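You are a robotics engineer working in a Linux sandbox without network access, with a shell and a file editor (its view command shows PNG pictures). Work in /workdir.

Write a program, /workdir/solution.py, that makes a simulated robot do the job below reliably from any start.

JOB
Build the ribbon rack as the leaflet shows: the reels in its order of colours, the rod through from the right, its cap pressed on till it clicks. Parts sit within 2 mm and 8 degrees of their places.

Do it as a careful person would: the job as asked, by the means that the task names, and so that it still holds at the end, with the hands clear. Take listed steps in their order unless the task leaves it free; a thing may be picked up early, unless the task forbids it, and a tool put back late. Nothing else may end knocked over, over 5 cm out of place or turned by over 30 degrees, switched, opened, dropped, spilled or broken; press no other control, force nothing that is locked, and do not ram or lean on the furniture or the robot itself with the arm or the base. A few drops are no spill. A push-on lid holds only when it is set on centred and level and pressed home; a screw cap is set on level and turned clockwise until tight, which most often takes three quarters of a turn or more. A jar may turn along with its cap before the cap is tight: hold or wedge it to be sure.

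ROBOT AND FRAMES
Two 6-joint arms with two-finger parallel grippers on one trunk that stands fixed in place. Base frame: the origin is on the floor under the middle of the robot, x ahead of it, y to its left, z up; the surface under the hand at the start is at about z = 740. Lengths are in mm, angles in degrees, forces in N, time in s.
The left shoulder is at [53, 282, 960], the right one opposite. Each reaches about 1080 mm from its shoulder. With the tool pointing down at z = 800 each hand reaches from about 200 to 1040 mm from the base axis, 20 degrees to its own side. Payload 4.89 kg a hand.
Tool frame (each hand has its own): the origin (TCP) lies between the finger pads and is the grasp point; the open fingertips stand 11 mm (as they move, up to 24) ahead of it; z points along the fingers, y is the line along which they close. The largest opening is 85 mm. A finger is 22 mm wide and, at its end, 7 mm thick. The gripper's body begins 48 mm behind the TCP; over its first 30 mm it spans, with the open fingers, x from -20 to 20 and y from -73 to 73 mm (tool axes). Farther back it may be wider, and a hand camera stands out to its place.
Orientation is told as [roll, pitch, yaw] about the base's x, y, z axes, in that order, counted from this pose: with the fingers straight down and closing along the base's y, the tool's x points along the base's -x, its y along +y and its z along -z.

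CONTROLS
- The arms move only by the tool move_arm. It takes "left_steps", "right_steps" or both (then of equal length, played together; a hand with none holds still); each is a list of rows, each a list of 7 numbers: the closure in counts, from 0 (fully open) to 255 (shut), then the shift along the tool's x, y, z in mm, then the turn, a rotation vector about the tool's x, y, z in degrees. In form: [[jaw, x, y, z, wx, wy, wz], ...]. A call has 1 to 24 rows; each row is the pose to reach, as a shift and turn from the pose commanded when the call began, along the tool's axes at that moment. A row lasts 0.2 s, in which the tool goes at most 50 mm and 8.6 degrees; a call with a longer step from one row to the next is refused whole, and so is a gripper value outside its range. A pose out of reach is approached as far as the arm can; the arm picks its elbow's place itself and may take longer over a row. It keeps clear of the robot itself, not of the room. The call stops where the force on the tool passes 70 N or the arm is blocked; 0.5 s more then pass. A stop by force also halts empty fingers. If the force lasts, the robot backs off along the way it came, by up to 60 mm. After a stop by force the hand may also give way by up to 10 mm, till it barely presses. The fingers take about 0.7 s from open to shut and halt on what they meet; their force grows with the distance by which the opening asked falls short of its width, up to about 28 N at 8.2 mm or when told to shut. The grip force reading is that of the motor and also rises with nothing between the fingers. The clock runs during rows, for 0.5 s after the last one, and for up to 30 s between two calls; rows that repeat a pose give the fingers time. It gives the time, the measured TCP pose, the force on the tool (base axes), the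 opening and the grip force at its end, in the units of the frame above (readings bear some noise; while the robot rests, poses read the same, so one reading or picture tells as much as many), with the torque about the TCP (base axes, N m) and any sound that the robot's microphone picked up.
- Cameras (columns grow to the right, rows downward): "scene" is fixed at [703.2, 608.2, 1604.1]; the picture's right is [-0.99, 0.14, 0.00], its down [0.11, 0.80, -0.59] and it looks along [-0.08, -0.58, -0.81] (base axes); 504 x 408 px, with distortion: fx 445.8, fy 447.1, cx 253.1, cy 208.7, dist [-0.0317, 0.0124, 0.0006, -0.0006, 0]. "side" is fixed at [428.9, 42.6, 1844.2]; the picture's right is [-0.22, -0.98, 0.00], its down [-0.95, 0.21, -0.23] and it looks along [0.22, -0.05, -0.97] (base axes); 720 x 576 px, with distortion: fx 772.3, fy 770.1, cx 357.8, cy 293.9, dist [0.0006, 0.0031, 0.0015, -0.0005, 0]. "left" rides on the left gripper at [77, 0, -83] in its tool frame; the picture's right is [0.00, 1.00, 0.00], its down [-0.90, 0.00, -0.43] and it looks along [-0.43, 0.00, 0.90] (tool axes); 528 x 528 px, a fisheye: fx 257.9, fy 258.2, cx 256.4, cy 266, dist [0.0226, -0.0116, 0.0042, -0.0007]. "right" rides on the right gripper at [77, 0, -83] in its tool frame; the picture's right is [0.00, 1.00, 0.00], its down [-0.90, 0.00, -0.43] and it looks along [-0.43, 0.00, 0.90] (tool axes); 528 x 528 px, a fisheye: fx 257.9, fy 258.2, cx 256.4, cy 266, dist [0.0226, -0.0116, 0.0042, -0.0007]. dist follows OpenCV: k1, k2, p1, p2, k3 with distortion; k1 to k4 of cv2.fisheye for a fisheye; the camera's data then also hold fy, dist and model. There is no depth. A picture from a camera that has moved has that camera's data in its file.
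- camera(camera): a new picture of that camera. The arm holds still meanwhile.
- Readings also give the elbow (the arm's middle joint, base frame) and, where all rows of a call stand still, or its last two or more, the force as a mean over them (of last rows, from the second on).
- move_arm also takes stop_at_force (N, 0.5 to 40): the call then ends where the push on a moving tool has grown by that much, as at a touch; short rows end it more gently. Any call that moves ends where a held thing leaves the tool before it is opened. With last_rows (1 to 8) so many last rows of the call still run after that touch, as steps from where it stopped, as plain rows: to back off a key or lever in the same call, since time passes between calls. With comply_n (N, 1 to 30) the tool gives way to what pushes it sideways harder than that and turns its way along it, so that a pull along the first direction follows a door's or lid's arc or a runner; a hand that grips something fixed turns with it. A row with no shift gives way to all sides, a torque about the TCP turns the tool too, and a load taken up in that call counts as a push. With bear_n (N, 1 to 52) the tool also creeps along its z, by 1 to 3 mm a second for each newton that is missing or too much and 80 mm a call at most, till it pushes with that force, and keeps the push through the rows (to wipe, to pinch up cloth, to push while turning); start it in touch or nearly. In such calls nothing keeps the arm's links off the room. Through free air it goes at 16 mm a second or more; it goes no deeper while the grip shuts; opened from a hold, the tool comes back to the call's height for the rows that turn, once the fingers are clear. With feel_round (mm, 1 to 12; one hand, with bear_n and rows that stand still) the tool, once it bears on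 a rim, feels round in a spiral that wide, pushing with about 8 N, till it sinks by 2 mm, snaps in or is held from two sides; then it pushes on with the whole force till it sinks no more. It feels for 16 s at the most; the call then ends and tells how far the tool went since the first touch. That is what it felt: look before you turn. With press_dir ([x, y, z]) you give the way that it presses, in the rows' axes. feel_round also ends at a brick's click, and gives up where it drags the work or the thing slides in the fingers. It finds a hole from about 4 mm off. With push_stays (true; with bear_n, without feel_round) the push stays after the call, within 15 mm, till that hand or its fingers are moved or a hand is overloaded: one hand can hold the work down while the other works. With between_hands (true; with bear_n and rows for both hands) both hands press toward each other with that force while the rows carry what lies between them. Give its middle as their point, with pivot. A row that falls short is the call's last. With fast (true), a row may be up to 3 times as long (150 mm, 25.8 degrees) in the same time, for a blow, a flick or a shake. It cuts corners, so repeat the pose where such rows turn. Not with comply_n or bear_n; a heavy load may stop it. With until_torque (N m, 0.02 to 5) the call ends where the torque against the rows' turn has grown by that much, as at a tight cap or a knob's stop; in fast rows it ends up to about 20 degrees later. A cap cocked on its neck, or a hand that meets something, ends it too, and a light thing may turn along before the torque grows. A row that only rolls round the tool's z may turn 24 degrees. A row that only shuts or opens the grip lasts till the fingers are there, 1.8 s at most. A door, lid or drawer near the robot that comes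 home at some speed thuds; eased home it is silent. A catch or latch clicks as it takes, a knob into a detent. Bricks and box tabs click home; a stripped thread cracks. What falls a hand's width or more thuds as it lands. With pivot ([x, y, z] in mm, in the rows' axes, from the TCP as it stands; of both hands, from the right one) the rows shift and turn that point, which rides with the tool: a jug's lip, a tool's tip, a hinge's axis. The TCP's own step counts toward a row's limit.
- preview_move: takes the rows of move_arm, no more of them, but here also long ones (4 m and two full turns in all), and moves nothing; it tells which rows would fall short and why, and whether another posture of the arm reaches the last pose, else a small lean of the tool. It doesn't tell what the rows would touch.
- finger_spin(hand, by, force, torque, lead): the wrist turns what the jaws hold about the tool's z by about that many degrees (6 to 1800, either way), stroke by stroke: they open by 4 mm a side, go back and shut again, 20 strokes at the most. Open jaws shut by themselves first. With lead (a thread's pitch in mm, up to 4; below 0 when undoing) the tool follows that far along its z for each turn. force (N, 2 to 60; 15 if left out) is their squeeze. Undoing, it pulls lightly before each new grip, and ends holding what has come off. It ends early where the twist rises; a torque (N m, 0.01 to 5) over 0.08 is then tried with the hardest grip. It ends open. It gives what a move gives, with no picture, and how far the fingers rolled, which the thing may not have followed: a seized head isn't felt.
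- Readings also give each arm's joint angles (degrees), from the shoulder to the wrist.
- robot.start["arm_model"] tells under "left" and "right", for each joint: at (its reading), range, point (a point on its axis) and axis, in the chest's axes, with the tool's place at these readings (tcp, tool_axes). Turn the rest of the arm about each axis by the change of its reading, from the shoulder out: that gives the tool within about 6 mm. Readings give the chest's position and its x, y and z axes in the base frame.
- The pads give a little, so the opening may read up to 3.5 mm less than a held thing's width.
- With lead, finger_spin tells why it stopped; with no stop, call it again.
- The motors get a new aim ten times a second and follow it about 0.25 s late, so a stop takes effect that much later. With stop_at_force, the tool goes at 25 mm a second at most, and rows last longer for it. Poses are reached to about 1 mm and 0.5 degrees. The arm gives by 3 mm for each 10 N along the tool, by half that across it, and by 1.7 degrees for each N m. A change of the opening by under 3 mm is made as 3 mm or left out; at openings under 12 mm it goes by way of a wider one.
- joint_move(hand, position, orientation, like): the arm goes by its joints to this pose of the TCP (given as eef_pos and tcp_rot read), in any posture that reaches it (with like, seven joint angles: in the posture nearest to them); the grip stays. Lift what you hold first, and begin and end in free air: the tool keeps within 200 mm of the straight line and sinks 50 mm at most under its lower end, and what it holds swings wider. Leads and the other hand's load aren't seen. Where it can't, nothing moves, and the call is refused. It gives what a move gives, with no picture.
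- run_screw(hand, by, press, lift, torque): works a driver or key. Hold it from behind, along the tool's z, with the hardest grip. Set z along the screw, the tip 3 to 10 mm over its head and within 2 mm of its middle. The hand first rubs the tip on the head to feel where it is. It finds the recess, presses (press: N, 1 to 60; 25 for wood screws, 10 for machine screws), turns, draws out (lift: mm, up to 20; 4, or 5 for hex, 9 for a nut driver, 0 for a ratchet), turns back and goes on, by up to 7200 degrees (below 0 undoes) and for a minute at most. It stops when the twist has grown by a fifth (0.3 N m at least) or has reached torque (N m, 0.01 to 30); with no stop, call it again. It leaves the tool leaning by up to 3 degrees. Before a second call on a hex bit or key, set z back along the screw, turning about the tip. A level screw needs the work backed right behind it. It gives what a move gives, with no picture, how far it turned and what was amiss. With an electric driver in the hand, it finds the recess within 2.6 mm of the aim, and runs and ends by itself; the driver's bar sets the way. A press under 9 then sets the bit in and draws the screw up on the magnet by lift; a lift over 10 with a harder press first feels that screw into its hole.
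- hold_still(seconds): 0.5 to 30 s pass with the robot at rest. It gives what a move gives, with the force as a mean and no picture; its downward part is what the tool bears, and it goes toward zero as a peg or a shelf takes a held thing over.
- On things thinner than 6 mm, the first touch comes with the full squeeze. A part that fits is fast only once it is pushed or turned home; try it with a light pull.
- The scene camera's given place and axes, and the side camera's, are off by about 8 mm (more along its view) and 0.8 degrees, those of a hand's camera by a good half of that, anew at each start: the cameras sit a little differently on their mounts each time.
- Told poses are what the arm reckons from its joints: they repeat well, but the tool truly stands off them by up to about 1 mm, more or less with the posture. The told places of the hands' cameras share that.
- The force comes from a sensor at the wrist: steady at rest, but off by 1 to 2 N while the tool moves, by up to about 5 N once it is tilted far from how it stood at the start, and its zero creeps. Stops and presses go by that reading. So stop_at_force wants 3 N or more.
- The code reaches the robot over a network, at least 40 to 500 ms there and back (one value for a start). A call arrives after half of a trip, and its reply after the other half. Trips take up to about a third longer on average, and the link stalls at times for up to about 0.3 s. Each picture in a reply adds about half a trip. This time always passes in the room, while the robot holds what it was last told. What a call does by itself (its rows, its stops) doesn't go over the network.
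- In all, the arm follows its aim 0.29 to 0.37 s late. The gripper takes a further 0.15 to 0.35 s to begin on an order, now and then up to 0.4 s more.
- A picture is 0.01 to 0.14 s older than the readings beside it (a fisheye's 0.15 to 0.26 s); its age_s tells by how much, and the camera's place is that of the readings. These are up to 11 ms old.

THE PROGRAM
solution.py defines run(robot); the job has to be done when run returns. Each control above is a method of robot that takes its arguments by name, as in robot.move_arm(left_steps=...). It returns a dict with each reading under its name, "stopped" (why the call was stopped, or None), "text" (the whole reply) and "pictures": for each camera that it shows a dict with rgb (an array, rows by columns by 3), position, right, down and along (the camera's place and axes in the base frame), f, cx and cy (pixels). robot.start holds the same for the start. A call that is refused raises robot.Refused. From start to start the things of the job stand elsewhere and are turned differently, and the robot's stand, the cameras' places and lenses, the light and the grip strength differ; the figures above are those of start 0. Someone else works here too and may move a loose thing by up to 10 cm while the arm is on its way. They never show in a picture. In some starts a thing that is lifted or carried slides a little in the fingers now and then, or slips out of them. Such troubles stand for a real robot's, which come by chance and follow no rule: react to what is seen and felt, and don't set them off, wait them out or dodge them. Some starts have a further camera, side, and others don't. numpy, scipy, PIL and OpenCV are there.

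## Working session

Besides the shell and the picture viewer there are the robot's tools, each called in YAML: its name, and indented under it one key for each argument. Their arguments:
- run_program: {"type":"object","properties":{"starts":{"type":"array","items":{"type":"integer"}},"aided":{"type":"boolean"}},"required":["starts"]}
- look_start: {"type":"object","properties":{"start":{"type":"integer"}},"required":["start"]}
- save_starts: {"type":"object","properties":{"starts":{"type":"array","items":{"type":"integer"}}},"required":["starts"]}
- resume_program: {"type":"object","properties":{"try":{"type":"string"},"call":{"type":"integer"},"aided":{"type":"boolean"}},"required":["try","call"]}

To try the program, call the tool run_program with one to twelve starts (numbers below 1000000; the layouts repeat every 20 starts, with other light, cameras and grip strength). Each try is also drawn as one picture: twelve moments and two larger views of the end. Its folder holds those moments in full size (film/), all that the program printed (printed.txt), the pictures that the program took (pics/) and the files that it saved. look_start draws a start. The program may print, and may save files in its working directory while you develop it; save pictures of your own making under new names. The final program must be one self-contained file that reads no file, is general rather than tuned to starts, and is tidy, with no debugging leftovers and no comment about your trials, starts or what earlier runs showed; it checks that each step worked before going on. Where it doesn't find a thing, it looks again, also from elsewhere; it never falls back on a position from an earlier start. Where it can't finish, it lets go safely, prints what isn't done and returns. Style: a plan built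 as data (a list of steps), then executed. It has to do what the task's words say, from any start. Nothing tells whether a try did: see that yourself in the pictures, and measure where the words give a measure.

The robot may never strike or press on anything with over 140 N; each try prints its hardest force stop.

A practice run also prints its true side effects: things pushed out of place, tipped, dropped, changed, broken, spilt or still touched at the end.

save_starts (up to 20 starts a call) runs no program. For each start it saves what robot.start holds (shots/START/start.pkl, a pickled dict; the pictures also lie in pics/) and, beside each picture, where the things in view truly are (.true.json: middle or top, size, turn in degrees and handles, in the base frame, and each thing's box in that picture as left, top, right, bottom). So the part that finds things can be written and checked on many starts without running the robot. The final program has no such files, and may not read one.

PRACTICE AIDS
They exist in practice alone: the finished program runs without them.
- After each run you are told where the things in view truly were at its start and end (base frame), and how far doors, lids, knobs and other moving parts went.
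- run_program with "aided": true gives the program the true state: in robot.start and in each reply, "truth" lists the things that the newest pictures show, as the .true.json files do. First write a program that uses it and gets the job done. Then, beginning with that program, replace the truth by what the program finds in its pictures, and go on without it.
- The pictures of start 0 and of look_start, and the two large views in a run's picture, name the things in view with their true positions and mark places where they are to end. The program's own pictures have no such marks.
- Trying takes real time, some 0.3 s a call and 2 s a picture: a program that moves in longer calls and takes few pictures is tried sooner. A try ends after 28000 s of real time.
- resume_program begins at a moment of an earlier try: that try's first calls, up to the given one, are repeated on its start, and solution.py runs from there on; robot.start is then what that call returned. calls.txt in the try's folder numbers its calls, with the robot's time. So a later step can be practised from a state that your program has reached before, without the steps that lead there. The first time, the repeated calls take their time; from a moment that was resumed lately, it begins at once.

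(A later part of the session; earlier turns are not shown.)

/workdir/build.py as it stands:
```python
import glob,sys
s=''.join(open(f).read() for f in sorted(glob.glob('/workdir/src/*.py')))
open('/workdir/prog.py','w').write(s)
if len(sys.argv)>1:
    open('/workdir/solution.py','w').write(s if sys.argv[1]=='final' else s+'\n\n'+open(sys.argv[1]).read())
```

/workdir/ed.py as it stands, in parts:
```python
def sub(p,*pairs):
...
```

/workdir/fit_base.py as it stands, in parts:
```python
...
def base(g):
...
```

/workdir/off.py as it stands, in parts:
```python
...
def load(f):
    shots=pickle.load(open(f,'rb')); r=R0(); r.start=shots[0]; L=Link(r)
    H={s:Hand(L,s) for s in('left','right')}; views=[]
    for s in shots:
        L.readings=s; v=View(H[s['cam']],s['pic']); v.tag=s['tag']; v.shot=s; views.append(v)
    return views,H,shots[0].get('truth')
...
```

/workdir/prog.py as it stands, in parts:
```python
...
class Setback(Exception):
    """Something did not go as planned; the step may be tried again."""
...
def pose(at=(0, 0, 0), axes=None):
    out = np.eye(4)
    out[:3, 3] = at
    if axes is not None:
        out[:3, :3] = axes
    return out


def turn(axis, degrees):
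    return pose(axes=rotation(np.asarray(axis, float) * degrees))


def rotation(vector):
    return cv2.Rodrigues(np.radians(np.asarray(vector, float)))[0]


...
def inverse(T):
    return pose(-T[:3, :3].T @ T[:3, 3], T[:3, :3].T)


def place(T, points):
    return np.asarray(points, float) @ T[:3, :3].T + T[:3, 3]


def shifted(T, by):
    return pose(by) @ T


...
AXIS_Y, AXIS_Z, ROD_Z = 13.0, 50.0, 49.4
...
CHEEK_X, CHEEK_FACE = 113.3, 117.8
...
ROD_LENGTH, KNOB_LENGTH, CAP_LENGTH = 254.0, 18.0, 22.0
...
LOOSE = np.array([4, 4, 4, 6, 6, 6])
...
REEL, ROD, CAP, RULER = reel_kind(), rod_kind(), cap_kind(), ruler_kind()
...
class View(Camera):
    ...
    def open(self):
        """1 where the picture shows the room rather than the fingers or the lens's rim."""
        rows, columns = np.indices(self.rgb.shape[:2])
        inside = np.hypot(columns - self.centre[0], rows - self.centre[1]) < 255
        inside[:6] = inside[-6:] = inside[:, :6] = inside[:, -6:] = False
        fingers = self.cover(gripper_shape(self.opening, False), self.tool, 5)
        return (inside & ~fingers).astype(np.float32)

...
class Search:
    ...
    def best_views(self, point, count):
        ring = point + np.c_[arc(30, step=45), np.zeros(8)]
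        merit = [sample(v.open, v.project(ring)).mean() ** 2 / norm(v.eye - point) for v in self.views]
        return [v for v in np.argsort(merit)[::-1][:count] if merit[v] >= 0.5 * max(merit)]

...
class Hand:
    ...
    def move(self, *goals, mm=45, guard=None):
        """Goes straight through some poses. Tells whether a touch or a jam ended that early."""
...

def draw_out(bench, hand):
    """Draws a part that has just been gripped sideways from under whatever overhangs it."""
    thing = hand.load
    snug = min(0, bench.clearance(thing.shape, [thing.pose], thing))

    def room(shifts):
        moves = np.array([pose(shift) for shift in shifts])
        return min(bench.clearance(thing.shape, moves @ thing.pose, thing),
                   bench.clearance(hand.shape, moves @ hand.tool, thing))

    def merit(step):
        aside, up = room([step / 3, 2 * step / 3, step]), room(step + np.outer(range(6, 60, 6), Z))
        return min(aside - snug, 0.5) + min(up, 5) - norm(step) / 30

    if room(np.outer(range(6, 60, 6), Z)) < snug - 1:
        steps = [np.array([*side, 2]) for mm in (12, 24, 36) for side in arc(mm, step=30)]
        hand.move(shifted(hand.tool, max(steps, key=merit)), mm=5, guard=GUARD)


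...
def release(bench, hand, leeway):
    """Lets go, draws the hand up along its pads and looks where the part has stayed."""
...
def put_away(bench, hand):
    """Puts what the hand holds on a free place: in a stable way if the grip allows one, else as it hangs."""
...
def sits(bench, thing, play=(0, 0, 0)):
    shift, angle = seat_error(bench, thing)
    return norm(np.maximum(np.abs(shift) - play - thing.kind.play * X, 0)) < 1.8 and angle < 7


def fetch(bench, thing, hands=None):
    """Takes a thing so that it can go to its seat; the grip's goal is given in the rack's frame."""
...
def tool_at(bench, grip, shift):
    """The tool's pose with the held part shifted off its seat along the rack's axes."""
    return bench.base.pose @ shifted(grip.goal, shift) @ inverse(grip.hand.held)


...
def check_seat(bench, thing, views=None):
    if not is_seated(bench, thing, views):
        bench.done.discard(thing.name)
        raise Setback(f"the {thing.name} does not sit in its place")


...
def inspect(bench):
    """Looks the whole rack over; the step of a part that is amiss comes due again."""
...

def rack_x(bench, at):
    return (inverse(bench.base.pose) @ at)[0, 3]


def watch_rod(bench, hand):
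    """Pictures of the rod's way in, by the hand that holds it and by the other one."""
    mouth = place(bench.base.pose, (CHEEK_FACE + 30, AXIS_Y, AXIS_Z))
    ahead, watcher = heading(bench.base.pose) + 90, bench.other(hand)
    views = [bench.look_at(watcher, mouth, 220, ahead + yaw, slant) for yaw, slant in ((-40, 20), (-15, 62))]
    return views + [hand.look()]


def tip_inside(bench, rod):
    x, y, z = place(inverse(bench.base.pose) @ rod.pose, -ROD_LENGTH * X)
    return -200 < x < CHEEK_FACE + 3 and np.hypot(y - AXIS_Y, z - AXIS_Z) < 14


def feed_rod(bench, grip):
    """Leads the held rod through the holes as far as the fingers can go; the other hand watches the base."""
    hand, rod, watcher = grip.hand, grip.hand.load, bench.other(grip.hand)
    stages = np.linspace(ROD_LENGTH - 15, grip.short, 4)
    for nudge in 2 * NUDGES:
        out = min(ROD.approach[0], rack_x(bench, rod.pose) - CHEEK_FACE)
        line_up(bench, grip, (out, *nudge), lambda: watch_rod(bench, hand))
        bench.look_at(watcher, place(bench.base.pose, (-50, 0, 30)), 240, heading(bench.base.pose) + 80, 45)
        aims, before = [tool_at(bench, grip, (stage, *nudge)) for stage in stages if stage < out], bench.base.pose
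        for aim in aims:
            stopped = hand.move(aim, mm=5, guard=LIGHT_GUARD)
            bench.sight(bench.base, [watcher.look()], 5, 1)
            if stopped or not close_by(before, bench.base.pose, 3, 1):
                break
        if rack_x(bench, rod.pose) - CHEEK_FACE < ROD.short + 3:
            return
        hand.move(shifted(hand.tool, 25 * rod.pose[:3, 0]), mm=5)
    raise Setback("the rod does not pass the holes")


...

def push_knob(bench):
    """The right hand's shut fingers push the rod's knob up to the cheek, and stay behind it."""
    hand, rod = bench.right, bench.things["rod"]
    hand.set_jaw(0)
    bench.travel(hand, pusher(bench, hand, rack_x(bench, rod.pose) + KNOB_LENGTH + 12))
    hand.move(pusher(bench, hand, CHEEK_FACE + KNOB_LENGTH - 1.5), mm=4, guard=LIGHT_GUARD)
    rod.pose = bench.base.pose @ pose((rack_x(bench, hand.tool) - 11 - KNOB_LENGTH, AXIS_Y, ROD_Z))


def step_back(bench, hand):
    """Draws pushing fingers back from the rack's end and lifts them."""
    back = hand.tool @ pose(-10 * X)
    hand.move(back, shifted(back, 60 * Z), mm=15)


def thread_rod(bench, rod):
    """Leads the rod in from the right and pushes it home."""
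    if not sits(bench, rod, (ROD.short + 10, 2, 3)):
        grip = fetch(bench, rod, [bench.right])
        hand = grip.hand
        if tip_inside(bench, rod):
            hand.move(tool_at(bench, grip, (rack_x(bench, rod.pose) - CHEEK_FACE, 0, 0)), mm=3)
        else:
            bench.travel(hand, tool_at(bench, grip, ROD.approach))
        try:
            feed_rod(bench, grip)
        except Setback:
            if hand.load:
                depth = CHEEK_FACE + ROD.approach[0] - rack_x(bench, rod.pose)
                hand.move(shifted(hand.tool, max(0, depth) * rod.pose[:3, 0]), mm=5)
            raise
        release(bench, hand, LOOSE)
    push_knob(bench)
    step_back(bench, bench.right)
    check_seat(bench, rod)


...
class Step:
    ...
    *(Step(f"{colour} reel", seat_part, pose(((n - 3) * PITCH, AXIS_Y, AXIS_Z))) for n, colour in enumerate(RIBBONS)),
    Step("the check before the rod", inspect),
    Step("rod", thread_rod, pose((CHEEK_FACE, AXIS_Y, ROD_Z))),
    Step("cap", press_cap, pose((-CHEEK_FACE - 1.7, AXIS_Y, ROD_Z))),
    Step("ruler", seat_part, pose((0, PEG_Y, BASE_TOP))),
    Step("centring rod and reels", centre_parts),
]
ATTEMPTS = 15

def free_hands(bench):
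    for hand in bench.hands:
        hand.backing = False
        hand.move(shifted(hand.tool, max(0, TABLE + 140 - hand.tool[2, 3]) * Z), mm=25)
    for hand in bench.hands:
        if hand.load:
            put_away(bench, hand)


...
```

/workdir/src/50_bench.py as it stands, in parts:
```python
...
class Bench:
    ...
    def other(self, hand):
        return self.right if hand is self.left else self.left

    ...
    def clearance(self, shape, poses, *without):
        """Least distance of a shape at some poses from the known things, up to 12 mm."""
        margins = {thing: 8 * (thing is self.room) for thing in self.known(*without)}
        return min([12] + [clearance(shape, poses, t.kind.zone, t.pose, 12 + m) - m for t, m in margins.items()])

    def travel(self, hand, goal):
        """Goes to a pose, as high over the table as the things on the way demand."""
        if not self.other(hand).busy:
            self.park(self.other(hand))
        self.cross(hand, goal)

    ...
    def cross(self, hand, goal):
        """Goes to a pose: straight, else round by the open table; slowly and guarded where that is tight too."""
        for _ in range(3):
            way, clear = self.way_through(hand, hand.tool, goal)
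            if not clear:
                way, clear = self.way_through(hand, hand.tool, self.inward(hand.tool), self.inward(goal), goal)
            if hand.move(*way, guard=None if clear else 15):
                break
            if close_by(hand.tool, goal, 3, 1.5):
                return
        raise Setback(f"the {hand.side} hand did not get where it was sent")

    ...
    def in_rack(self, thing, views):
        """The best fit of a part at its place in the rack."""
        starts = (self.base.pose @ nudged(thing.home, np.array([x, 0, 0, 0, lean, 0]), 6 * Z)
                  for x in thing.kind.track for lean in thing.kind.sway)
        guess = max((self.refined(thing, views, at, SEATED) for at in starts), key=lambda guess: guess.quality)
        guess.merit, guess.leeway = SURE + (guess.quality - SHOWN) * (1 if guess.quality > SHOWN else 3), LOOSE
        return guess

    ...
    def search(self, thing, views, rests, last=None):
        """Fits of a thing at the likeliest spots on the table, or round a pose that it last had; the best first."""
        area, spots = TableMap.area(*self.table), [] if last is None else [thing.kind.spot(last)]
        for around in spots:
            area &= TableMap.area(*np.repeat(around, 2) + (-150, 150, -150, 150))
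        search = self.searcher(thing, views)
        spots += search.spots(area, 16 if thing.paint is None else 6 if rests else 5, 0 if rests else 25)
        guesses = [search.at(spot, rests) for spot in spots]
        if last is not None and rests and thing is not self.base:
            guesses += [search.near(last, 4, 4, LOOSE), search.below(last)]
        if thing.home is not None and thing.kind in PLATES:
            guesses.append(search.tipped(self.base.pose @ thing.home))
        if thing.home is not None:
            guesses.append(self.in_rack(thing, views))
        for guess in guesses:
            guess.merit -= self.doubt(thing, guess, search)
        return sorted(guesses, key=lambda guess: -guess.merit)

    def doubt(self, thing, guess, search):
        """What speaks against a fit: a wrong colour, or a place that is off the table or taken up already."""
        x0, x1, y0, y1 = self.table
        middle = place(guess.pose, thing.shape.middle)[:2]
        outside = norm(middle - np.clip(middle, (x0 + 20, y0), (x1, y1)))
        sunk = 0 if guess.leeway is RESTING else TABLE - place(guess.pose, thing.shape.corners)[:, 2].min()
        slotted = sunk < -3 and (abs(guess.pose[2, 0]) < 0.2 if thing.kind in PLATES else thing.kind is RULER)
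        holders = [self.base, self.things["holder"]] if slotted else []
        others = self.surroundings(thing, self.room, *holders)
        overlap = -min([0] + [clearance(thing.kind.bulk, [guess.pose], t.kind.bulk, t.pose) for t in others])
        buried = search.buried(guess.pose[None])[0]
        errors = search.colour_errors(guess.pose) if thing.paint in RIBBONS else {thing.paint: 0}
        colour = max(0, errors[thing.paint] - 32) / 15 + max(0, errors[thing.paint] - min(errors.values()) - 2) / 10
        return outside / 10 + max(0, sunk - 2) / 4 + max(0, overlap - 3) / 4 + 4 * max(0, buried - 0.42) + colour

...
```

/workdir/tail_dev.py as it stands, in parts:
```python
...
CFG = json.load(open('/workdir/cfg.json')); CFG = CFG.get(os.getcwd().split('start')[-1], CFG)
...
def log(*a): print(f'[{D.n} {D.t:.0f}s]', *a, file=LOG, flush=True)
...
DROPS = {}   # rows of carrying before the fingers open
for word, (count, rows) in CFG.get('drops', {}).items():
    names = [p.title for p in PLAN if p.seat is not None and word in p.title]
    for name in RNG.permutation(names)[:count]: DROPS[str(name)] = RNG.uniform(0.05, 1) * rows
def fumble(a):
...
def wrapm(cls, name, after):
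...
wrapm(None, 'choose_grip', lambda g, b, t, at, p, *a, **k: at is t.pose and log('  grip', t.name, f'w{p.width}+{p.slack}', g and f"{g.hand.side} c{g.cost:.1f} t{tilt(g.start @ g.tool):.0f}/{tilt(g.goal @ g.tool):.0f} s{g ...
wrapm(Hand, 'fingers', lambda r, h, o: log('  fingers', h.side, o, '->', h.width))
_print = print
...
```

View /workdir/v/a.png

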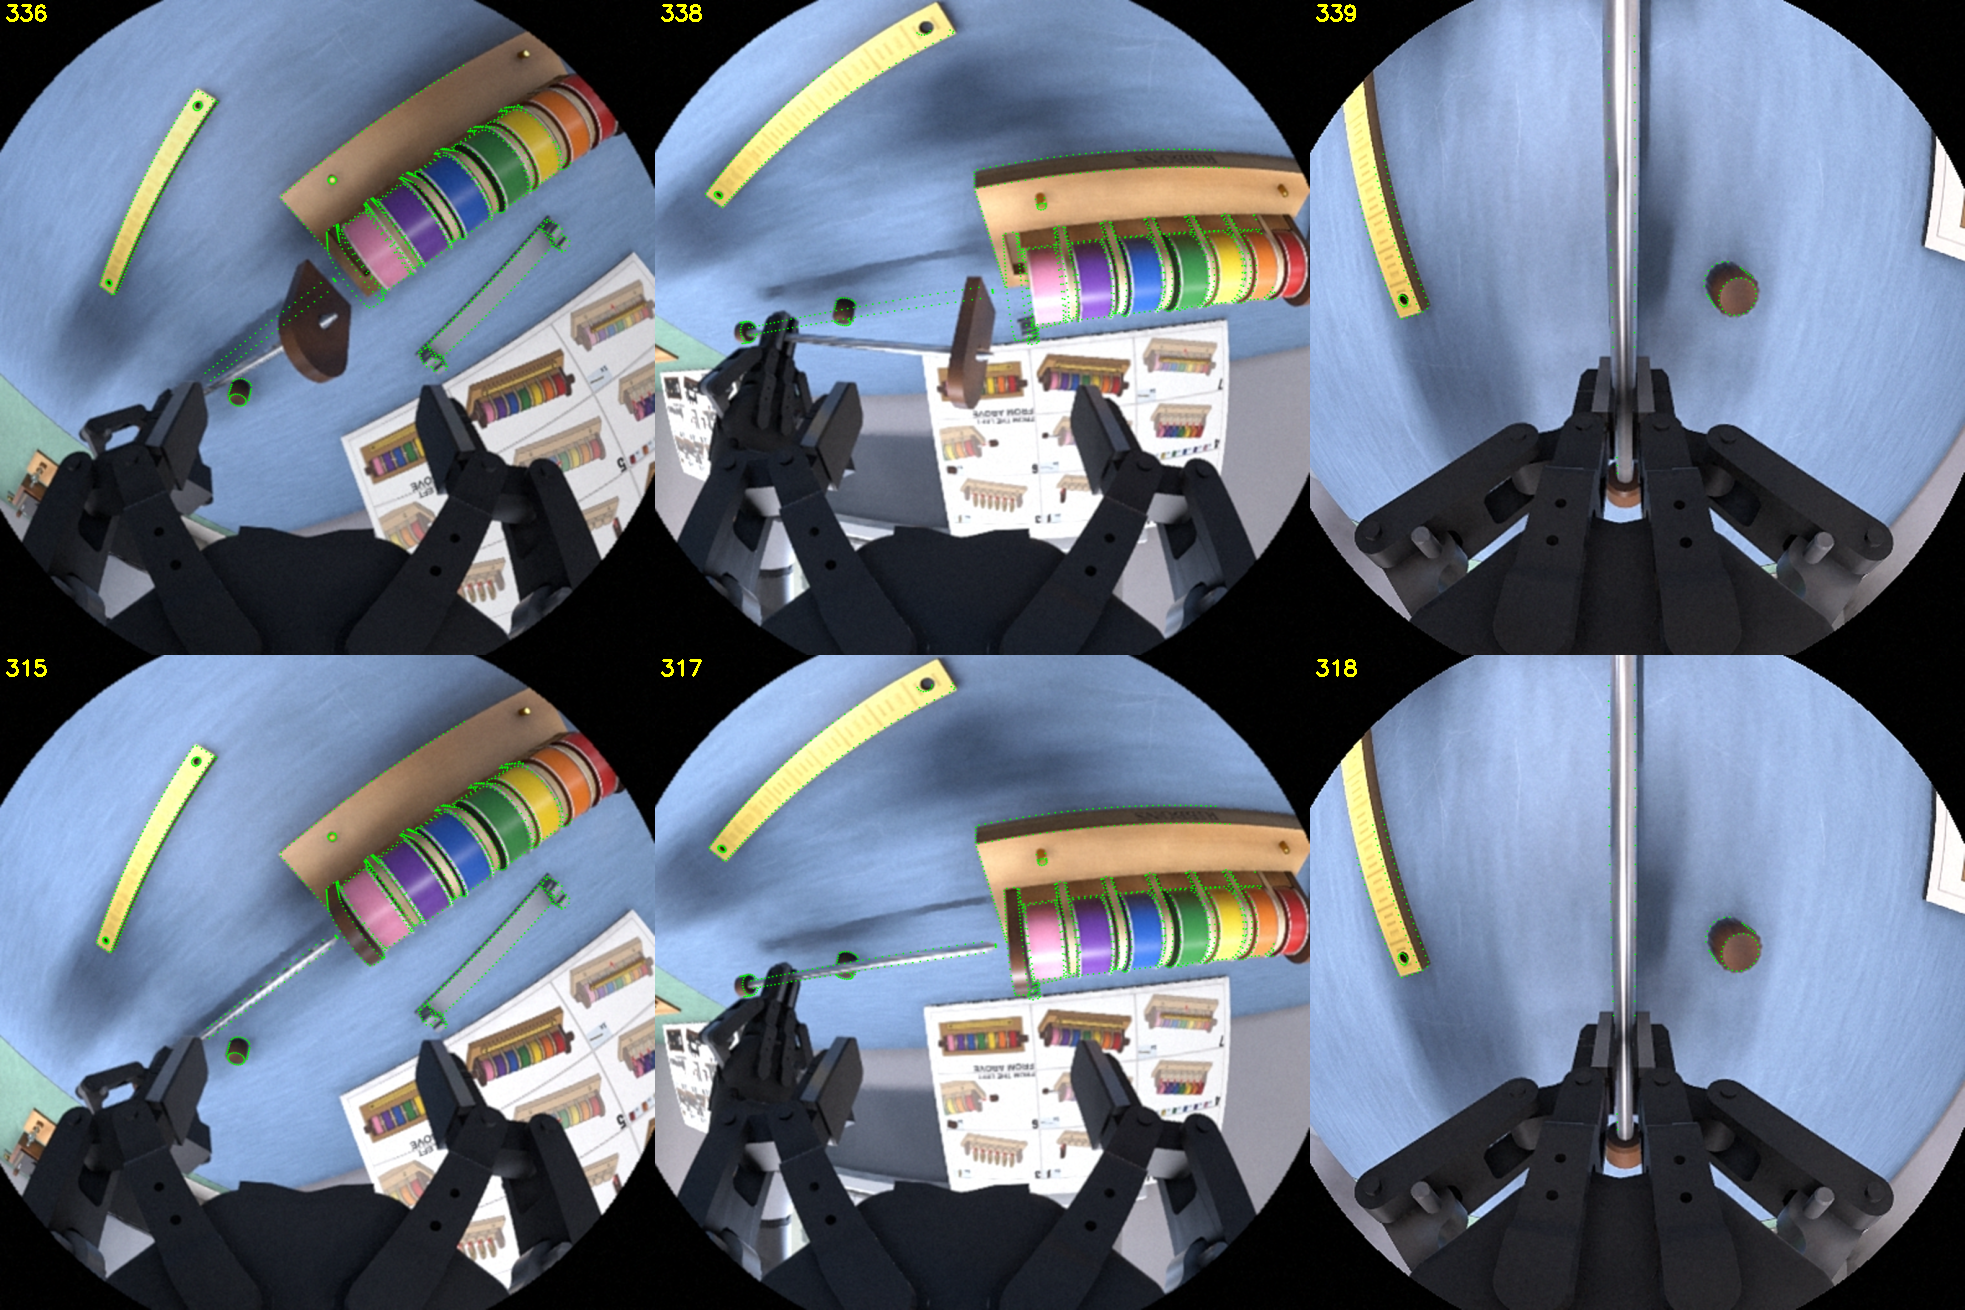

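```bash
cd /workdir && awk '/^class Search/{f=1} f' src/30_vision.py | sed -n 1,215p
```

```text
class Search:
    """Looks for one thing in some views, where the known things don't explain them."""

    def __init__(self, thing, views, known):
        self.kind, self.views = thing.kind, views
        self.others = [(t.shape, t.pose) for t in known]
        self.chance = np.random.default_rng(1)
        self.evidence, self.novel = [], []
        for view in views:
            taken = np.zeros(view.open.shape, bool)
            lines = np.ones(view.open.shape, np.float32)
            for other in known:
                taken |= view.cover(other.shape, other.pose, 2)
                index = other.shape.outline(place(inverse(other.pose), view.eye))
                for pixel in view.project(place(other.pose, other.shape.points[index])):
                    cv2.circle(lines, tuple(int(round(c)) for c in pixel), 3, 0.35, -1)
            foreign = 1 - view.likeness("table")
            painted = view.likeness(thing.paint) if thing.paint else foreign
            suits = np.where(taken, 0.5 * painted - 0.3, 1.4 * foreign + 0.6 * painted - 1) * view.open
            self.evidence.append(cv2.GaussianBlur(suits, (0, 0), 1.5))
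            self.novel.append(lines[..., None])
        stride = len(self.kind.shape.points) // 700 + 1
        self.some = self.chance.permutation(len(self.kind.shape.points))[::stride]

    def spots(self, area, count, raised):
        """The likeliest places within an area of the table map, for a thing that lies so far above the top."""
        filling = self.kind.filling
        size = np.sort(np.ptp(filling, axis=0))
        height = raised + min(place(rest, filling)[:, 2].mean() for rest in self.kind.rests)
        votes = TableMap.of(self.views, [np.maximum(e, 0) for e in self.evidence], height)
        votes = TableMap.mean(votes * area, size[1], size[1])
        return TableMap.peaks(votes, count, max(size[1], 30), 0.06)

    def score(self, poses, blur, chosen):
        """How well each of some poses suits the colours and edges of the chosen views."""
        edges = {v: self.views[v].edge_field(blur) * self.novel[v] for v in chosen}
        return np.concatenate([self.agreement(poses[i:i + 100], edges) for i in range(0, len(poses), 100)])

    def agreement(self, poses, fields):
        shape, some = self.kind.shape, self.some
        axes, origins = poses[:, :3, :3], poses[:, :3, 3]
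        total, seen = np.zeros(len(poses)), np.zeros(len(poses))
        for v, edge_field in fields.items():
            view = self.views[v]
            pixels = view.project(self.kind.filling @ axes.transpose(0, 2, 1) + origins[:, None])
            seen += sample(view.open, pixels).mean(1)
            total += 0.5 * sample(self.evidence[v], pixels).mean(1)
            eyes = np.einsum("nij,ni->nj", axes, view.eye - origins)
            f1, f2 = (eyes @ n[some].T - np.sum(n[some] * shape.points[some], 1) for n in (shape.n1, shape.n2))
            owner, index = np.nonzero(np.where(shape.sharp[some], np.maximum(f1, f2) > 15, f1 * f2 < 0))
            points = np.einsum("nij,nj->ni", axes[owner], shape.points[some[index]]) + origins[owner]
            pixels = view.project(points)
            ahead = points + np.einsum("nij,nj->ni", axes[owner], shape.tangents[some[index]])
            dx, dy = unit(view.project(ahead) - pixels).T
            edges = sample(edge_field, pixels)
            alike = edges[:, 0] * (dy * dy - dx * dx) - edges[:, 1] * 2 * dx * dy
            total += np.bincount(owner, alike, len(poses)) / (np.bincount(owner, None, len(poses)) + 5)
        return total / np.maximum(seen, 0.8 * len(fields))

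    def buried(self, poses, count=None):
        """For each of some poses, the share of the thing that would lie inside the table or other things."""
        points = self.kind.filling[:count] @ poses[:, :3, :3].transpose(0, 2, 1) + poses[:, None, :3, 3]
        inside = points[..., 2] < TABLE - 3
        for shape, at in self.others:
            local = place(inverse(at), points)
            near = ((local > shape.low - 1) & (local < shape.high + 1)).all(2)
            inside[near] |= shape.distance(local[near]) < 0.5
        return inside.mean(1)

    def colour_errors(self, at):
        """How far a reel's deepest tones are from each ribbon's, leaving out what is hidden or badly exposed."""
        tones = []
        for view in (self.views[v] for v in self.best_views(at[:3, 3], 3)):
            facing = np.sum(unit(place(inverse(at), view.eye) - REEL_SKIN) * SKIN_NORMALS, 1) > 0.25
            points = place(at, REEL_SKIN[facing])
            for shape, where in self.others:
                back = inverse(where)
                points = points[~shape.hides(place(back, points), place(back, view.eye))]
            seen, rgb, clear, table = (sample(image, view.project(points))
                                       for image in (view.tones, view.rgb, view.open, view.likeness("table")))
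            tones.append(seen[(rgb.max(1) < 245) & (seen[:, 2] > -1.5) & (clear > 0.9) & (table < 0.5)])
        tones = np.vstack(tones)
        if len(tones) < 8:
            return dict.fromkeys(RIBBONS, 50.0)
        depths = hue_of(tones)[1]
        hue, depth = hue_of(np.median(tones[depths >= np.percentile(depths, 60)], 0))
        return {colour: np.hypot(wrap(hue - own[0]), 35 * np.log(depth / own[1])) for colour, own in RIBBONS.items()}

    def jitter(self, poses, mm, degrees, leeway, axes=np.eye(3)):
        """Poses shifted and turned at random, along those axes that have leeway."""
        shift, spin = (self.chance.normal(0, size, (len(poses), 3)) * (free > 2) @ axes.T
                       for size, free in ((mm, leeway[:3]), (degrees, leeway[3:])))
        centre = self.kind.filling.mean(0)
        out = poses.copy()
        out[:, :3, :3] = Rotation.from_rotvec(spin, degrees=True).as_matrix() @ poses[:, :3, :3]
        out[:, :3, 3] += shift + (poses[:, :3, :3] - out[:, :3, :3]) @ centre
        return out

    def best_views(self, point, count):
        ring = point + np.c_[arc(30, step=45), np.zeros(8)]
        merit = [sample(v.open, v.project(ring)).mean() ** 2 / norm(v.eye - point) for v in self.views]
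        return [v for v in np.argsort(merit)[::-1][:count] if merit[v] >= 0.5 * max(merit)]

    def at(self, spot, rests):
        """The best fit near a spot: in one of the rests, or in any pose if there are none."""
        centre = self.kind.filling.mean(0)
        spread = np.ptp(self.kind.filling, axis=0).max() / 7 + 2
        chosen = self.best_views(np.r_[spot, TABLE + 20], 3)
        if rests:
            seeds = [on_table(*spot, yaw) @ shifted(rest, -place(rest, centre) * (1, 1, 0))
                     for rest in rests for yaw in range(0, 360, 3)]
            return self.climb(self.jitter(np.array(seeds * 6), spread, 2, RESTING), chosen, spread, 8, 20, RESTING)
        seeds = np.tile(pose(np.r_[spot, TABLE + 40] - centre), (20000, 1, 1))
        seeds = self.jitter(seeds, np.array([spread, spread, 25]), 300, LOOSE)
        seeds = seeds[np.argsort(np.maximum(self.buried(seeds, 24), 0.1), kind="stable")[:5000]]
        guesses = [self.climb(seeds, chosen, spread, 20, 20, LOOSE)]
        if guesses[0].merit > 0.6 and not self.kind.round:
            spun = [nudged(guesses[0].pose, np.array([0, 0, 0, roll, 0, 0]), centre) for roll in range(0, 360, 10)]
            guesses.append(self.climb(self.jitter(np.array(spun * 40), 4, 5, LOOSE), chosen, 4, 10, 10, LOOSE))
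        return max(guesses, key=lambda guess: guess.merit - self.buried(guess.pose[None])[0])

    def near(self, at, mm, degrees, leeway, axes=np.eye(3)):
        """The best fit close to a pose."""
        seeds = self.jitter(np.tile(at, (500, 1, 1)), mm, min(degrees, 200 / self.kind.shape.radius), leeway, axes)
        guess = self.climb(seeds, range(len(self.views)), mm / 2, 4, 4, leeway, axes, at)
        guess.pose = rolled_like(guess.pose, at) if self.kind.round else guess.pose
        return guess

    def below(self, at):
        """The best fit of a thing that has dropped from a pose without tumbling."""
        height = place(at, self.kind.shape.corners)[:, 2].min() - TABLE
        seeds = np.array([shifted(at, (up - height) * Z) for up in self.chance.uniform(0, 45, 1500)])
        chosen = self.best_views(np.r_[at[:2, 3], TABLE + 20], 3)
        return self.climb(self.jitter(seeds, np.array([10, 10, 0]), 8, LOOSE), chosen, 6, 8, 8, LOOSE)

    def tipped(self, seat):
        """The best fit of a plate that has tipped over within the plane of its slot."""
        seeds = self.jitter(np.tile(seat, (2000, 1, 1)), 12, 300, SLOTTED, seat[:3, :3])
        guess = self.climb(seeds, self.best_views(seat[:3, 3], 3), 5, 10, 8, SLOTTED, seat[:3, :3])
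        return replace(guess, leeway=LOOSE)

    def climb(self, seeds, chosen, spread, count, apart, leeway, axes=np.eye(3), expected=None):
        """Improves the best few of some poses by trial, then by fitting."""
        shape = self.kind.shape
        scores = self.score(seeds, 3, chosen)
        climbers, marks = [], shape.middle + np.array([[0, 0, 0], [40, 0, 0], [0, 0, 40 * (not self.kind.round)]])
        for seed in seeds[np.argsort(-scores)]:
            if all(norm(place(seed, marks) - place(c, marks), axis=1).max() > apart for c in climbers):
                climbers.append(seed)
            if len(climbers) == count:
                break
        climbers = np.array(climbers)
        for mm in np.geomspace(spread, 0.5, int(np.log(2 * spread) * np.sum(leeway > 2) / 1.5) + 2):
            trials = self.jitter(np.repeat(climbers, 30, 0), mm, np.degrees(mm / shape.radius), leeway, axes)
            trials[::30] = climbers
            scores = self.score(trials, 3 if mm > 2 else 1, chosen).reshape(-1, 30)
            climbers = trials.reshape(-1, 30, 4, 4)[np.arange(len(climbers)), scores.argmax(1)]
        starts = [*climbers[np.argsort(-scores.max(1))[:3]]] + ([] if expected is None else [expected])
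        guesses = [Guess(shape, start, leeway, axes) for start in starts]
        for guess in guesses:
            fit([self.views[v] for v in chosen], [guess], self.others, (4, 3, 2, 1.5))
            guess.merit = self.score(guess.pose[None], 1, chosen)[0] + guess.quality
        return max(guesses, key=lambda g: g.merit - (0 if expected is None else gap(g.pose, expected)[0] / 60))


def calibrate(hands, views, base, known):
    """Fits the cameras' mountings and the hands' offsets to views of the base; gives the base's pose."""
    corners, sightings = BASE.shape.corners[::5], []
    for view in views:
        guess = Search(base, [view], known).near(base.pose, 5, 1, LOOSE)
        if guess.quality > 0.55:
            sightings.append((view.camera, view.project(place(guess.pose, corners))))
    if any(sum(camera.hand is hand for camera, _ in sightings) < 3 for hand in hands):
        raise Setback("the base does not show well enough to calibrate the cameras")
    leeway = np.r_[20, 20, 5, np.tile([5, 5, 5, 0.5, 0.5, 0.5, 0.6, 0.6, 0.6], len(hands))]

    def adopt(values):
        for hand, own in zip(hands, values[3:].reshape(-1, 9)):
            hand.mount, hand.offset = nudged(pose(), own[:6]), own[6:]
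        return on_table(*(base.pose[:2, 3] + values[:2]), heading(base.pose) + values[2])

    def misfit(values):
        points = place(adopt(values), corners)
        errors = [(camera.project(points) - pixels).ravel() / np.sqrt(len(corners) / 8) for camera, pixels in sightings]
        return np.concatenate(errors + [0.4 * values / leeway])

    result = least_squares(misfit, np.zeros(len(leeway)), loss="soft_l1", f_scale=0.4)
    return adopt(result.x)


def find_table(views):
    """Middle of the table top, and middle of the leaflet's foot."""
    blue = TableMap.of(views, [2 * v.likeness("table") - 1 for v in views], 0)
    paper = TableMap.of(views, [2 * v.likeness("paper") - 1 for v in views], 0)
    middle, = TableMap.peaks(TableMap.mean(blue, 800, 1200), 1, 0)
    strip = TableMap.mean(paper - blue, 20, 420)
    rise = np.roll(strip, -5, 0) - np.roll(strip, 5, 0)
    foot, = TableMap.peaks(rise * TableMap.area(middle[0], middle[0] + 330, middle[1] - 300, middle[1] + 300), 1, 0)
    return middle, foot
```

```bash
cd /workdir && for s in 152 156 153; do echo == $s; awk '/STEP rod/{f=1} /STEP cap/{f=0} f' runs/041_start$s/log.txt | cut -c1-150 | grep -v "sight base\|fingers r\|grip rod" | head -22; done; echo; grep -h "rod has left" runs/*/printed.txt | wc -l; grep -h "rod w8" runs/029*/log.txt | head -3
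```

```text
== 152
[334 837s] STEP rod cpu 169
[336 847s]   sight rod m1.66 q0.66 n70 moved[-2.5 -1.5 -0. ] 0.6deg cpu0.2 
[338 851s]   sight rod m1.80 q0.75 n69 moved[-0.1 -0.   0.1] 0.1deg cpu0.1 
[345 865s]   held rod m1.23 q0.67 n143 moved[ 0.1  0.3 -0.1] 0.1deg cpu0.4  w 7.6
[349 874s]   ! practice drop [] ('right', array([ 697.1, -296.6,  803.5]), array([-0.3, -0.3, -0.2]))
[349 874s] PRINT rod: the rod has left the right hand
[354 888s]   in_rack rod 1 q0.38 n38 [176.9   0.5   0. ]
[354 888s]   search rod 1 views rests 1.77[ 684. -362.  751.] 1.76[ 684. -362.  751.] 1.64[ 684. -361.  762.]
[354 888s]   find rod True 
[354 888s] STEP rod cpu 176
[356 900s]   sight rod m1.65 q0.62 n63 moved[-2.8 -0.4 -0. ] 0.9deg cpu0.1 
[358 904s]   sight rod m1.42 q0.54 n49 moved[ 0.3 -0.7 -0.1] 0.1deg cpu0.1 
[367 922s]   held rod m0.86 q0.42 n86 moved[ 0.4  1.8 16.8] 7.7deg cpu0.4  w 7.6
[368 924s] PRINT rod: the rod does not show in the fingers
[374 937s]   held rod m0.93 q0.40 n17 moved[ 0.   0.2 -2.9] 1.6deg cpu0.1  w 7.6
[378 943s]   sight rod m1.61 q0.59 n50 moved[ 0.2  3.4 -0. ] 0.5deg cpu0.1 
[378 943s] STEP rod cpu 183
[380 949s]   sight rod m1.74 q0.72 n75 moved[ 0.1 -1.7  0. ] 0.2deg cpu0.1 
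[382 953s]   sight rod m1.66 q0.66 n60 moved[-0.1  0.2  0.1] 0.1deg cpu0.1 
[390 968s]   held rod m1.26 q0.70 n147 moved[-0.1 -0.5 -0.5] 0.0deg cpu0.4  w 7.6
[413 1019s]   in_rack rod 2 q0.94 n44 [ 0.5  0.1 -0. ]
== 156
[353 943s] STEP rod cpu 259
[355 953s]   sight rod m1.59 q0.60 n64 moved[-1.  -1.5 -0. ] 0.3deg cpu0.1 
[357 957s]   sight rod m1.56 q0.68 n63 moved[-1.  -0.3  0.1] 0.7deg cpu0.1 
[365 973s]   held rod m1.26 q0.74 n165 moved[ 0.   1.1 -1.3] 0.4deg cpu0.4  w 7.6
[371 983s]   held rod m1.28 q0.75 n165 moved[0.  0.2 0.1] 0.0deg cpu0.4  w 7.6
[375 994s]   ! practice drop [] ('right', array([ 723.6, -277.5,  804. ]), array([0.4, 0.2, 0.6]))
[375 994s] PRINT rod: the rod has left the right hand
[381 1009s]   in_rack rod 1 q0.43 n9 [34.9  0.   0. ]
[381 1009s]   search rod 1 views rests 1.70[ 724. -335.  751.] 1.61[ 723. -335.  760.] 1.60[ 724. -335.  755.]
[381 1009s]   find rod True 
[381 1009s] STEP rod cpu 267
[384 1021s]   sight rod m1.69 q0.67 n71 moved[-0.3 -1.1 -0. ] 0.0deg cpu0.1 
[386 1025s]   sight rod m1.64 q0.68 n64 moved[-1.4 -1.8 -0. ] 0.9deg cpu0.1 
[395 1043s]   held rod m0.74 q0.38 n82 moved[ 0.  -0.7 12.3] 5.8deg cpu0.4  w 7.6
[396 1046s] PRINT rod: the rod does not show in the fingers
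[401 1057s]   held rod m1.28 q0.87 n39 moved[-0.  -2.1  8.1] 5.0deg cpu0.1  w 7.6
[405 1064s]   sight rod m1.42 q0.54 n44 moved[-0.7  4.   0. ] 0.2deg cpu0.1 
[405 1064s] STEP rod cpu 273
[407 1069s]   sight rod m1.53 q0.58 n61 moved[-0.2  0.1  0. ] 0.0deg cpu0.1 
[409 1074s]   sight rod m1.70 q0.69 n65 moved[ 0.9 -0.3  0.2] 0.3deg cpu0.1 
[416 1087s]   held rod m1.27 q0.73 n160 moved[0.  1.  0.4] 0.1deg cpu0.4  w 7.6
[439 1140s]   in_rack rod 2 q0.94 n44 [ 0.6 -0.  -0. ]
== 153
[323 912s] STEP rod cpu 165
[325 922s]   sight rod m1.74 q0.71 n75 moved[-2.2 -1.7 -0. ] 0.6deg cpu0.2 
[327 926s]   sight rod m1.30 q0.71 n52 moved[-0.1  0.1 -0. ] 0.0deg cpu0.2 
[334 942s]   held rod m1.14 q0.67 n142 moved[-0.1  0.7  0.2] 0.3deg cpu0.4  w 7.6
[338 955s]   ! practice drop [] ('right', array([ 759.6, -289.6,  803.4]), array([-0.2, -1.9,  0. ]))
[338 955s] PRINT rod: the rod has left the right hand
[343 970s]   in_rack rod 1 q0.39 n17 [13.1 -0.  -0. ]
[343 970s]   search rod 1 views rests 1.80[ 772. -342.  751.] 1.78[ 772. -342.  751.] 1.52[ 772. -342.  764.]
[343 970s]   find rod True 
[343 970s] STEP rod cpu 172
[345 982s]   sight rod m1.58 q0.57 n60 moved[ 2.4 -0.5 -0. ] 1.3deg cpu0.2 
[347 986s]   sight rod m1.12 q0.58 n45 moved[ 0. -1. -0.] 0.1deg cpu0.2 
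[354 1001s]   held rod m0.72 q0.38 n80 moved[-0.5  2.6 13.3] 4.3deg cpu0.4  w 7.6
[355 1004s] PRINT rod: the rod does not show in the fingers
[360 1018s]   held rod m0.59 q0.33 n15 moved[-0.   1.3 -1.4] 2.9deg cpu0.1  w 7.6
[364 1025s]   sight rod m1.44 q0.56 n53 moved[-0.1  1.7  0. ] 0.1deg cpu0.1 
[364 1025s] STEP rod cpu 177
[366 1032s]   sight rod m1.58 q0.63 n66 moved[ 0.5  0.1 -0. ] 0.1deg cpu0.1 
[368 1036s]   sight rod m1.19 q0.64 n47 moved[-0.7 -2.2  0. ] 0.0deg cpu0.1 
[376 1055s]   held rod m0.78 q0.43 n89 moved[-0.2  1.4 13.3] 5.9deg cpu0.4  w 7.6
[377 1058s] PRINT rod: the rod does not show in the fingers
[382 1072s]   held rod m0.69 q0.39 n18 moved[-0.  -0.6 -4.7] 4.2deg cpu0.1  w 7.6

36grep: runs/029*/log.txt: No such file or directory
```

```bash
cd /workdir && export OMP_NUM_THREADS=1 OPENBLAS_NUM_THREADS=1 && for s in 152:350:370 156:376:398 153:339:356; do IFS=: read a b c <<< "$s"; grep camera runs/041_start$a/calls.txt | awk -v b=$b -v c=$c '$1>b && $1<c {printf $1" "}'; echo; done; python3 mx.py 041_start152:354 041_start156:381 041_start153:343 041_start152:366 041_start156:394 041_start153:353 -h264
```

```text
354 356 358 364 366 367 
381 384 386 392 394 395 
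343 345 347 351 353 354 
```

View /workdir/v/a.png

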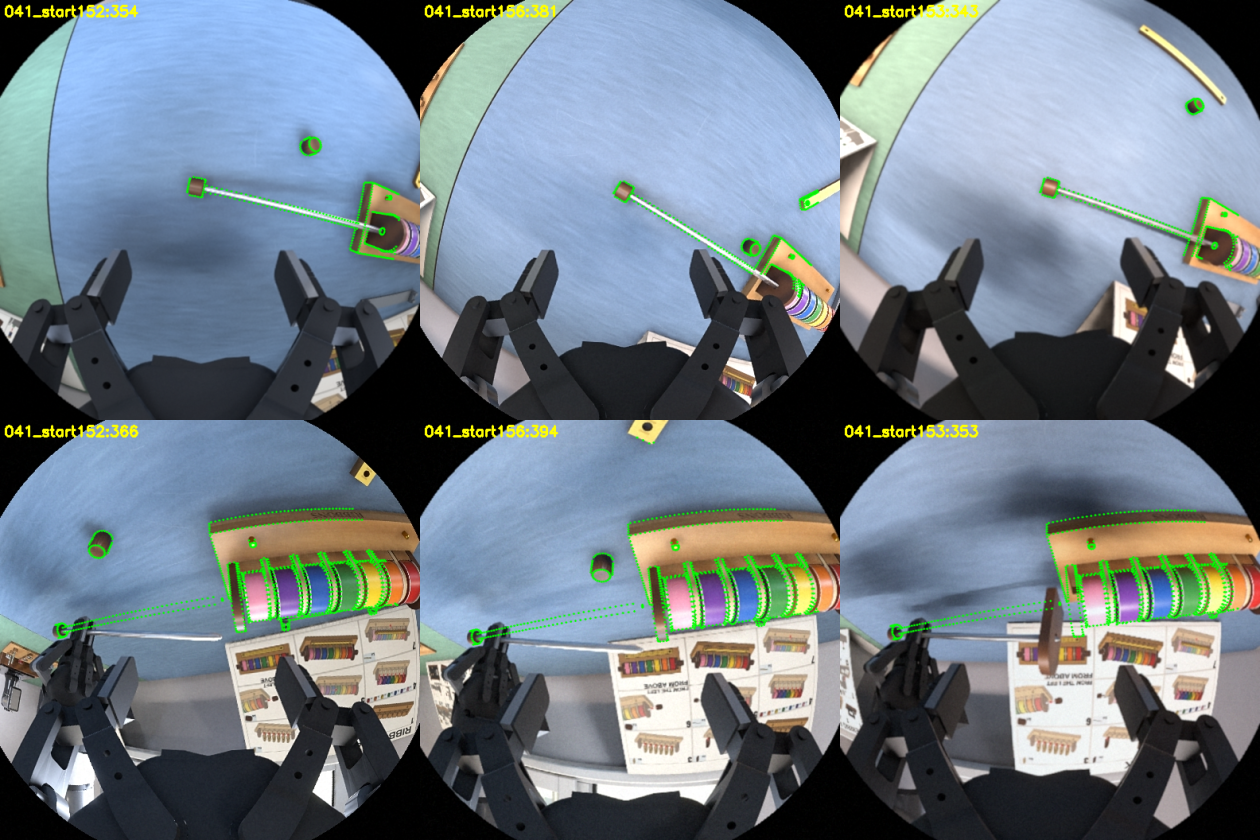

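```bash
cd /workdir && cat ed.py && sed -n 1,110p src/10_geometry.py
```

```text
def sub(p,*pairs):
    p='/workdir/src/'+[f for f in __import__('os').listdir('/workdir/src') if f.startswith(p)][0]; s=open(p).read()
    for a,b in zip(pairs[::2],pairs[1::2]):
        if isinstance(a,tuple):
            i=s.index(a[0]); j=s.index(a[1],i+1) if a[1] else len(s); s=s[:i]+b+s[j:]
        else:
            assert s.count(a)==1,(s.count(a),a); s=s.replace(a,b)
    open(p,'w').write(s)
# --------------------------------------------------------------------------
# Poses (4 x 4 matrices, mm and degrees)
# --------------------------------------------------------------------------
X, Y, Z = np.eye(3)


def pose(at=(0, 0, 0), axes=None):
    out = np.eye(4)
    out[:3, 3] = at
    if axes is not None:
        out[:3, :3] = axes
    return out


def turn(axis, degrees):
    return pose(axes=rotation(np.asarray(axis, float) * degrees))


def rotation(vector):
    return cv2.Rodrigues(np.radians(np.asarray(vector, float)))[0]


def rotation_vector(axes):
    return Rotation.from_matrix(axes[:3, :3]).as_rotvec(degrees=True)


def inverse(T):
    return pose(-T[:3, :3].T @ T[:3, 3], T[:3, :3].T)


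def place(T, points):
    return np.asarray(points, float) @ T[:3, :3].T + T[:3, 3]


def shifted(T, by):
    return pose(by) @ T


def nudged(T, step, about=(0, 0, 0)):
    """T shifted by step[:3] and turned by step[3:] about a point, in its own axes."""
    axes = rotation(step[3:6])
    return T @ pose(step[:3] + about - axes @ about, axes)


def between(A, B, share):
    spin = rotation_vector(A[:3, :3].T @ B[:3, :3])
    return pose(A[:3, 3] + share * (B[:3, 3] - A[:3, 3]), A[:3, :3] @ rotation(share * spin))


def gap(A, B):
    """Distance and angle between two poses."""
    cosine = (np.sum(A[:3, :3] * B[:3, :3]) - 1) / 2
    return norm(A[:3, 3] - B[:3, 3]), np.degrees(np.arccos(np.clip(cosine, -1, 1)))


def close_by(A, B, mm, degrees):
    distance, angle = gap(A, B)
    return distance < mm and angle < degrees


def unit(v):
    return v / (norm(v, axis=-1, keepdims=True) + 1e-12)


def heading(T):
    return np.degrees(np.arctan2(T[1, 0], T[0, 0]))


def wrap(degrees):
    return (degrees + 180) % 360 - 180


def rolled_like(T, other):
    """T turned about its x axis so that its y axis is nearest to another's."""
    return T @ turn(X, np.degrees(np.arctan2(T[:3, 2] @ other[:3, 1], T[:3, 1] @ other[:3, 1])))


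def on_table(x, y, yaw, height=0.0):
    return pose((x, y, TABLE + height)) @ turn(Z, yaw)


# --------------------------------------------------------------------------
# Shapes: convex solids for hiding and collisions, sampled edges for fitting
# --------------------------------------------------------------------------
ALONG_X = pose(axes=np.array([Y, Z, X]).T)


def arc(radius, centre=(0, 0), start=0, end=360, step=10):
    a = np.radians(np.arange(start, end + (end - start < 360), step))
    return np.c_[np.cos(a), np.sin(a)] * radius + centre


def rectangle(x0, x1, y0, y1):
    return np.array([(x0, y0), (x1, y0), (x1, y1), (x0, y1)], float)


class Shape:
    def __init__(self, spacing=3.0):
        self.spacing, self.solids, self.rows, self.hulls = spacing, [], [], []
        self.gleaming = False       # whether the edges drawn next are of polished metal

    def edge(self, a, b, n1, n2, sharp=True):
        a, b = np.array(a, float), np.array(b, float)
        count = max(1, int(norm(b - a) / self.spacing + 0.41))
        for share in (np.arange(count) + 0.5) / count:
            self.rows.append([*(a + share * (b - a)), *unit(b - a), *n1, *n2, sharp, self.gleaming])

    def mark(self, outline, z, up=1, frame=pose()):
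        """A closed line on a flat face: the rim of a hole or a printed ring."""
        ring = place(frame, np.c_[outline, np.full(len(outline), z)])
```

```bash
cd /workdir && export OMP_NUM_THREADS=1 OPENBLAS_NUM_THREADS=1 && python3 - <<'EOF'
from ed import sub
sub('30','''    def climb(self, seeds,''','''    def propped(self, hole):
        """The best fit of the rod with its tip in the rack's first hole and its knob hanging down."""
        seeds = [hole @ turn(Z, yaw) @ turn(Y, sag * np.degrees((AXIS_Z - 11) / out)) @ pose(out * X)
                 for out in range(130, 256, 3) for yaw in range(-8, 9) for sag in (0.3, 0.65, 1)]
        return self.climb(np.array(seeds), self.best_views(place(hole, 150 * X), 3), 2, 6, 6, LOOSE)

    def climb(self, seeds,''')
sub('50','''        if thing.home is not None:
            guesses.append(self.in_rack(thing, views))
''','''        if thing.home is not None and thing.kind is ROD:
            guesses.append(search.propped(self.base.pose @ thing.home))
        if thing.home is not None:
            guesses.append(self.in_rack(thing, views))
''',
'''        overlap = -min([0] + [clearance(thing.kind.bulk, [guess.pose], t.kind.bulk, t.pose) for t in others])
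''','''        bodies = [(thing.shape if other is self.base else thing.kind.bulk, other) for other in others]
        overlap = -min([0] + [clearance(body, [guess.pose], other.kind.bulk, other.pose) for body, other in bodies])
''')
sub('70','''def draw_out(bench, hand):''','''def rack_x(bench, at):
    return (inverse(bench.base.pose) @ at)[0, 3]


def tip_inside(bench):
    """Tells whether the rod's tip is in the rack, or about to enter it."""
    x, y, z = place(inverse(bench.base.pose) @ bench.things["rod"].pose, -ROD_LENGTH * X)
    return -200 < x < CHEEK_FACE + 8 and np.hypot(y - AXIS_Y, z - AXIS_Z) < 16


def unthread(bench, hand):
    """Swings a rod that the hand holds in the rack level and draws it out; lifted, it would take parts along."""
    rod, axis = hand.load, bench.base.pose[:3, 0]
    if rod and rod.kind is ROD and tip_inside(bench):
        hole, swing = place(bench.base.pose, (CHEEK_X, AXIS_Y, ROD_Z)), np.degrees(np.cross(rod.pose[:3, 0], axis))
        level = pose(hole, rotation(swing)) @ shifted(hand.tool, -hole)
        depth = CHEEK_FACE + ROD.approach[0] - rack_x(bench, rod.pose)
        hand.move(level, shifted(level, depth * axis), mm=4)


def draw_out(bench, hand):''',
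'''                draw_out(bench, hand)
''','''                unthread(bench, hand)
                draw_out(bench, hand)
''')
sub('80',('def rack_x(bench, at):','def watch_rod'),'',
('def tip_inside(bench, rod):','def feed_rod'),'',
('def thread_rod(bench, rod):','    push_knob(bench)\n    step_back(bench, bench.right)'),'''def thread_rod(bench, rod):
    """Looks the rack over, leads the rod in from the right and pushes it home."""
    hand = bench.right
    if not sits(bench, rod, (ROD.short + 10, 2, 3)):
        if tip_inside(bench):
            fetch(bench, rod, [hand])
            put_away(bench, hand)
        inspect(bench)
        grip = fetch(bench, rod, [hand])
        bench.travel(hand, tool_at(bench, grip, ROD.approach))
        feed_rod(bench, grip)
        release(bench, hand, LOOSE)
''','''    step_back(bench, bench.right)
    check_seat(bench, rod)''','''    step_back(bench, hand)
    check_seat(bench, rod)''',
'''        return
    for _ in range(3):
        clear_seat''','''        return
    if thing.kind is not RULER and tip_inside(bench):
        raise Setback(f"the rod is in the way of the {thing.name}")
    for _ in range(3):
        clear_seat''')
sub('90','''    Step("the check before the rod", inspect),
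''','','''    Step("centring rod and reels", centre_parts),
''','''    Step("centring rod and reels", centre_parts),
    Step("the last check", inspect),
''','''        hand.backing = False
''','''        hand.backing = False
        unthread(bench, hand)
''')
s=open('tail_dev.py').read()
s=s.replace('''for word, (count, rows) in CFG.get('drops', {}).items():''','''for word, (count, rows, *low) in CFG.get('drops', {}).items():''').replace('''RNG.uniform(0.05, 1) * rows''','''RNG.uniform(low[0] if low else 0.05 * rows, rows)''')
s=s.replace('''wrapm(Hand, 'fingers',''','''wrapm(None, 'unthread', lambda r, b, h: h.load and h.load.kind is ROD and log('  unthread', (inverse(b.base.pose) @ h.load.pose)[:3, ::3].T.round(2).tolist()))
wrapm(Hand, 'fingers',''')
open('tail_dev.py','w').write(s)
EOF
python3 build.py && cat t_find.py | head -30; grep -n "tip_inside\|rack_x" src/*.py | wc -l
```

```text
# replays each three-sided look_round of a run: t_find.py RUN thing from to
from ov import *
import re
run=glob.glob(f'/workdir/runs/{sys.argv[1]}*')[0].split('/')[-1]; name=sys.argv[2]; S=states(run); L=open(f'runs/{run}/log.txt').read()
cams=[int(l.split()[0]) for l in open(f'runs/{run}/calls.txt') if 'camera' in l]; out=[]
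for n in [int(x) for x in re.findall(rf'\[(\d+) \d+s\]   search {name} 3 views free',L)]:
    if not int(sys.argv[3])<=n<=int(sys.argv[4]): continue
    own=cams[cams.index(n)-2:cams.index(n)+1]; b=bench_at(S[own[1]]); t=b.things[name]
    V=[view_at(run,c,S,b)[1] for c in own]; t0=time.process_time(); g=b.likeliest(t,V,t.pose)
    out.append(f'{n}: {g.merit:.2f}{g.pose[:3,3].round()}')
print(run,name,*out,sep='  ')
12
```

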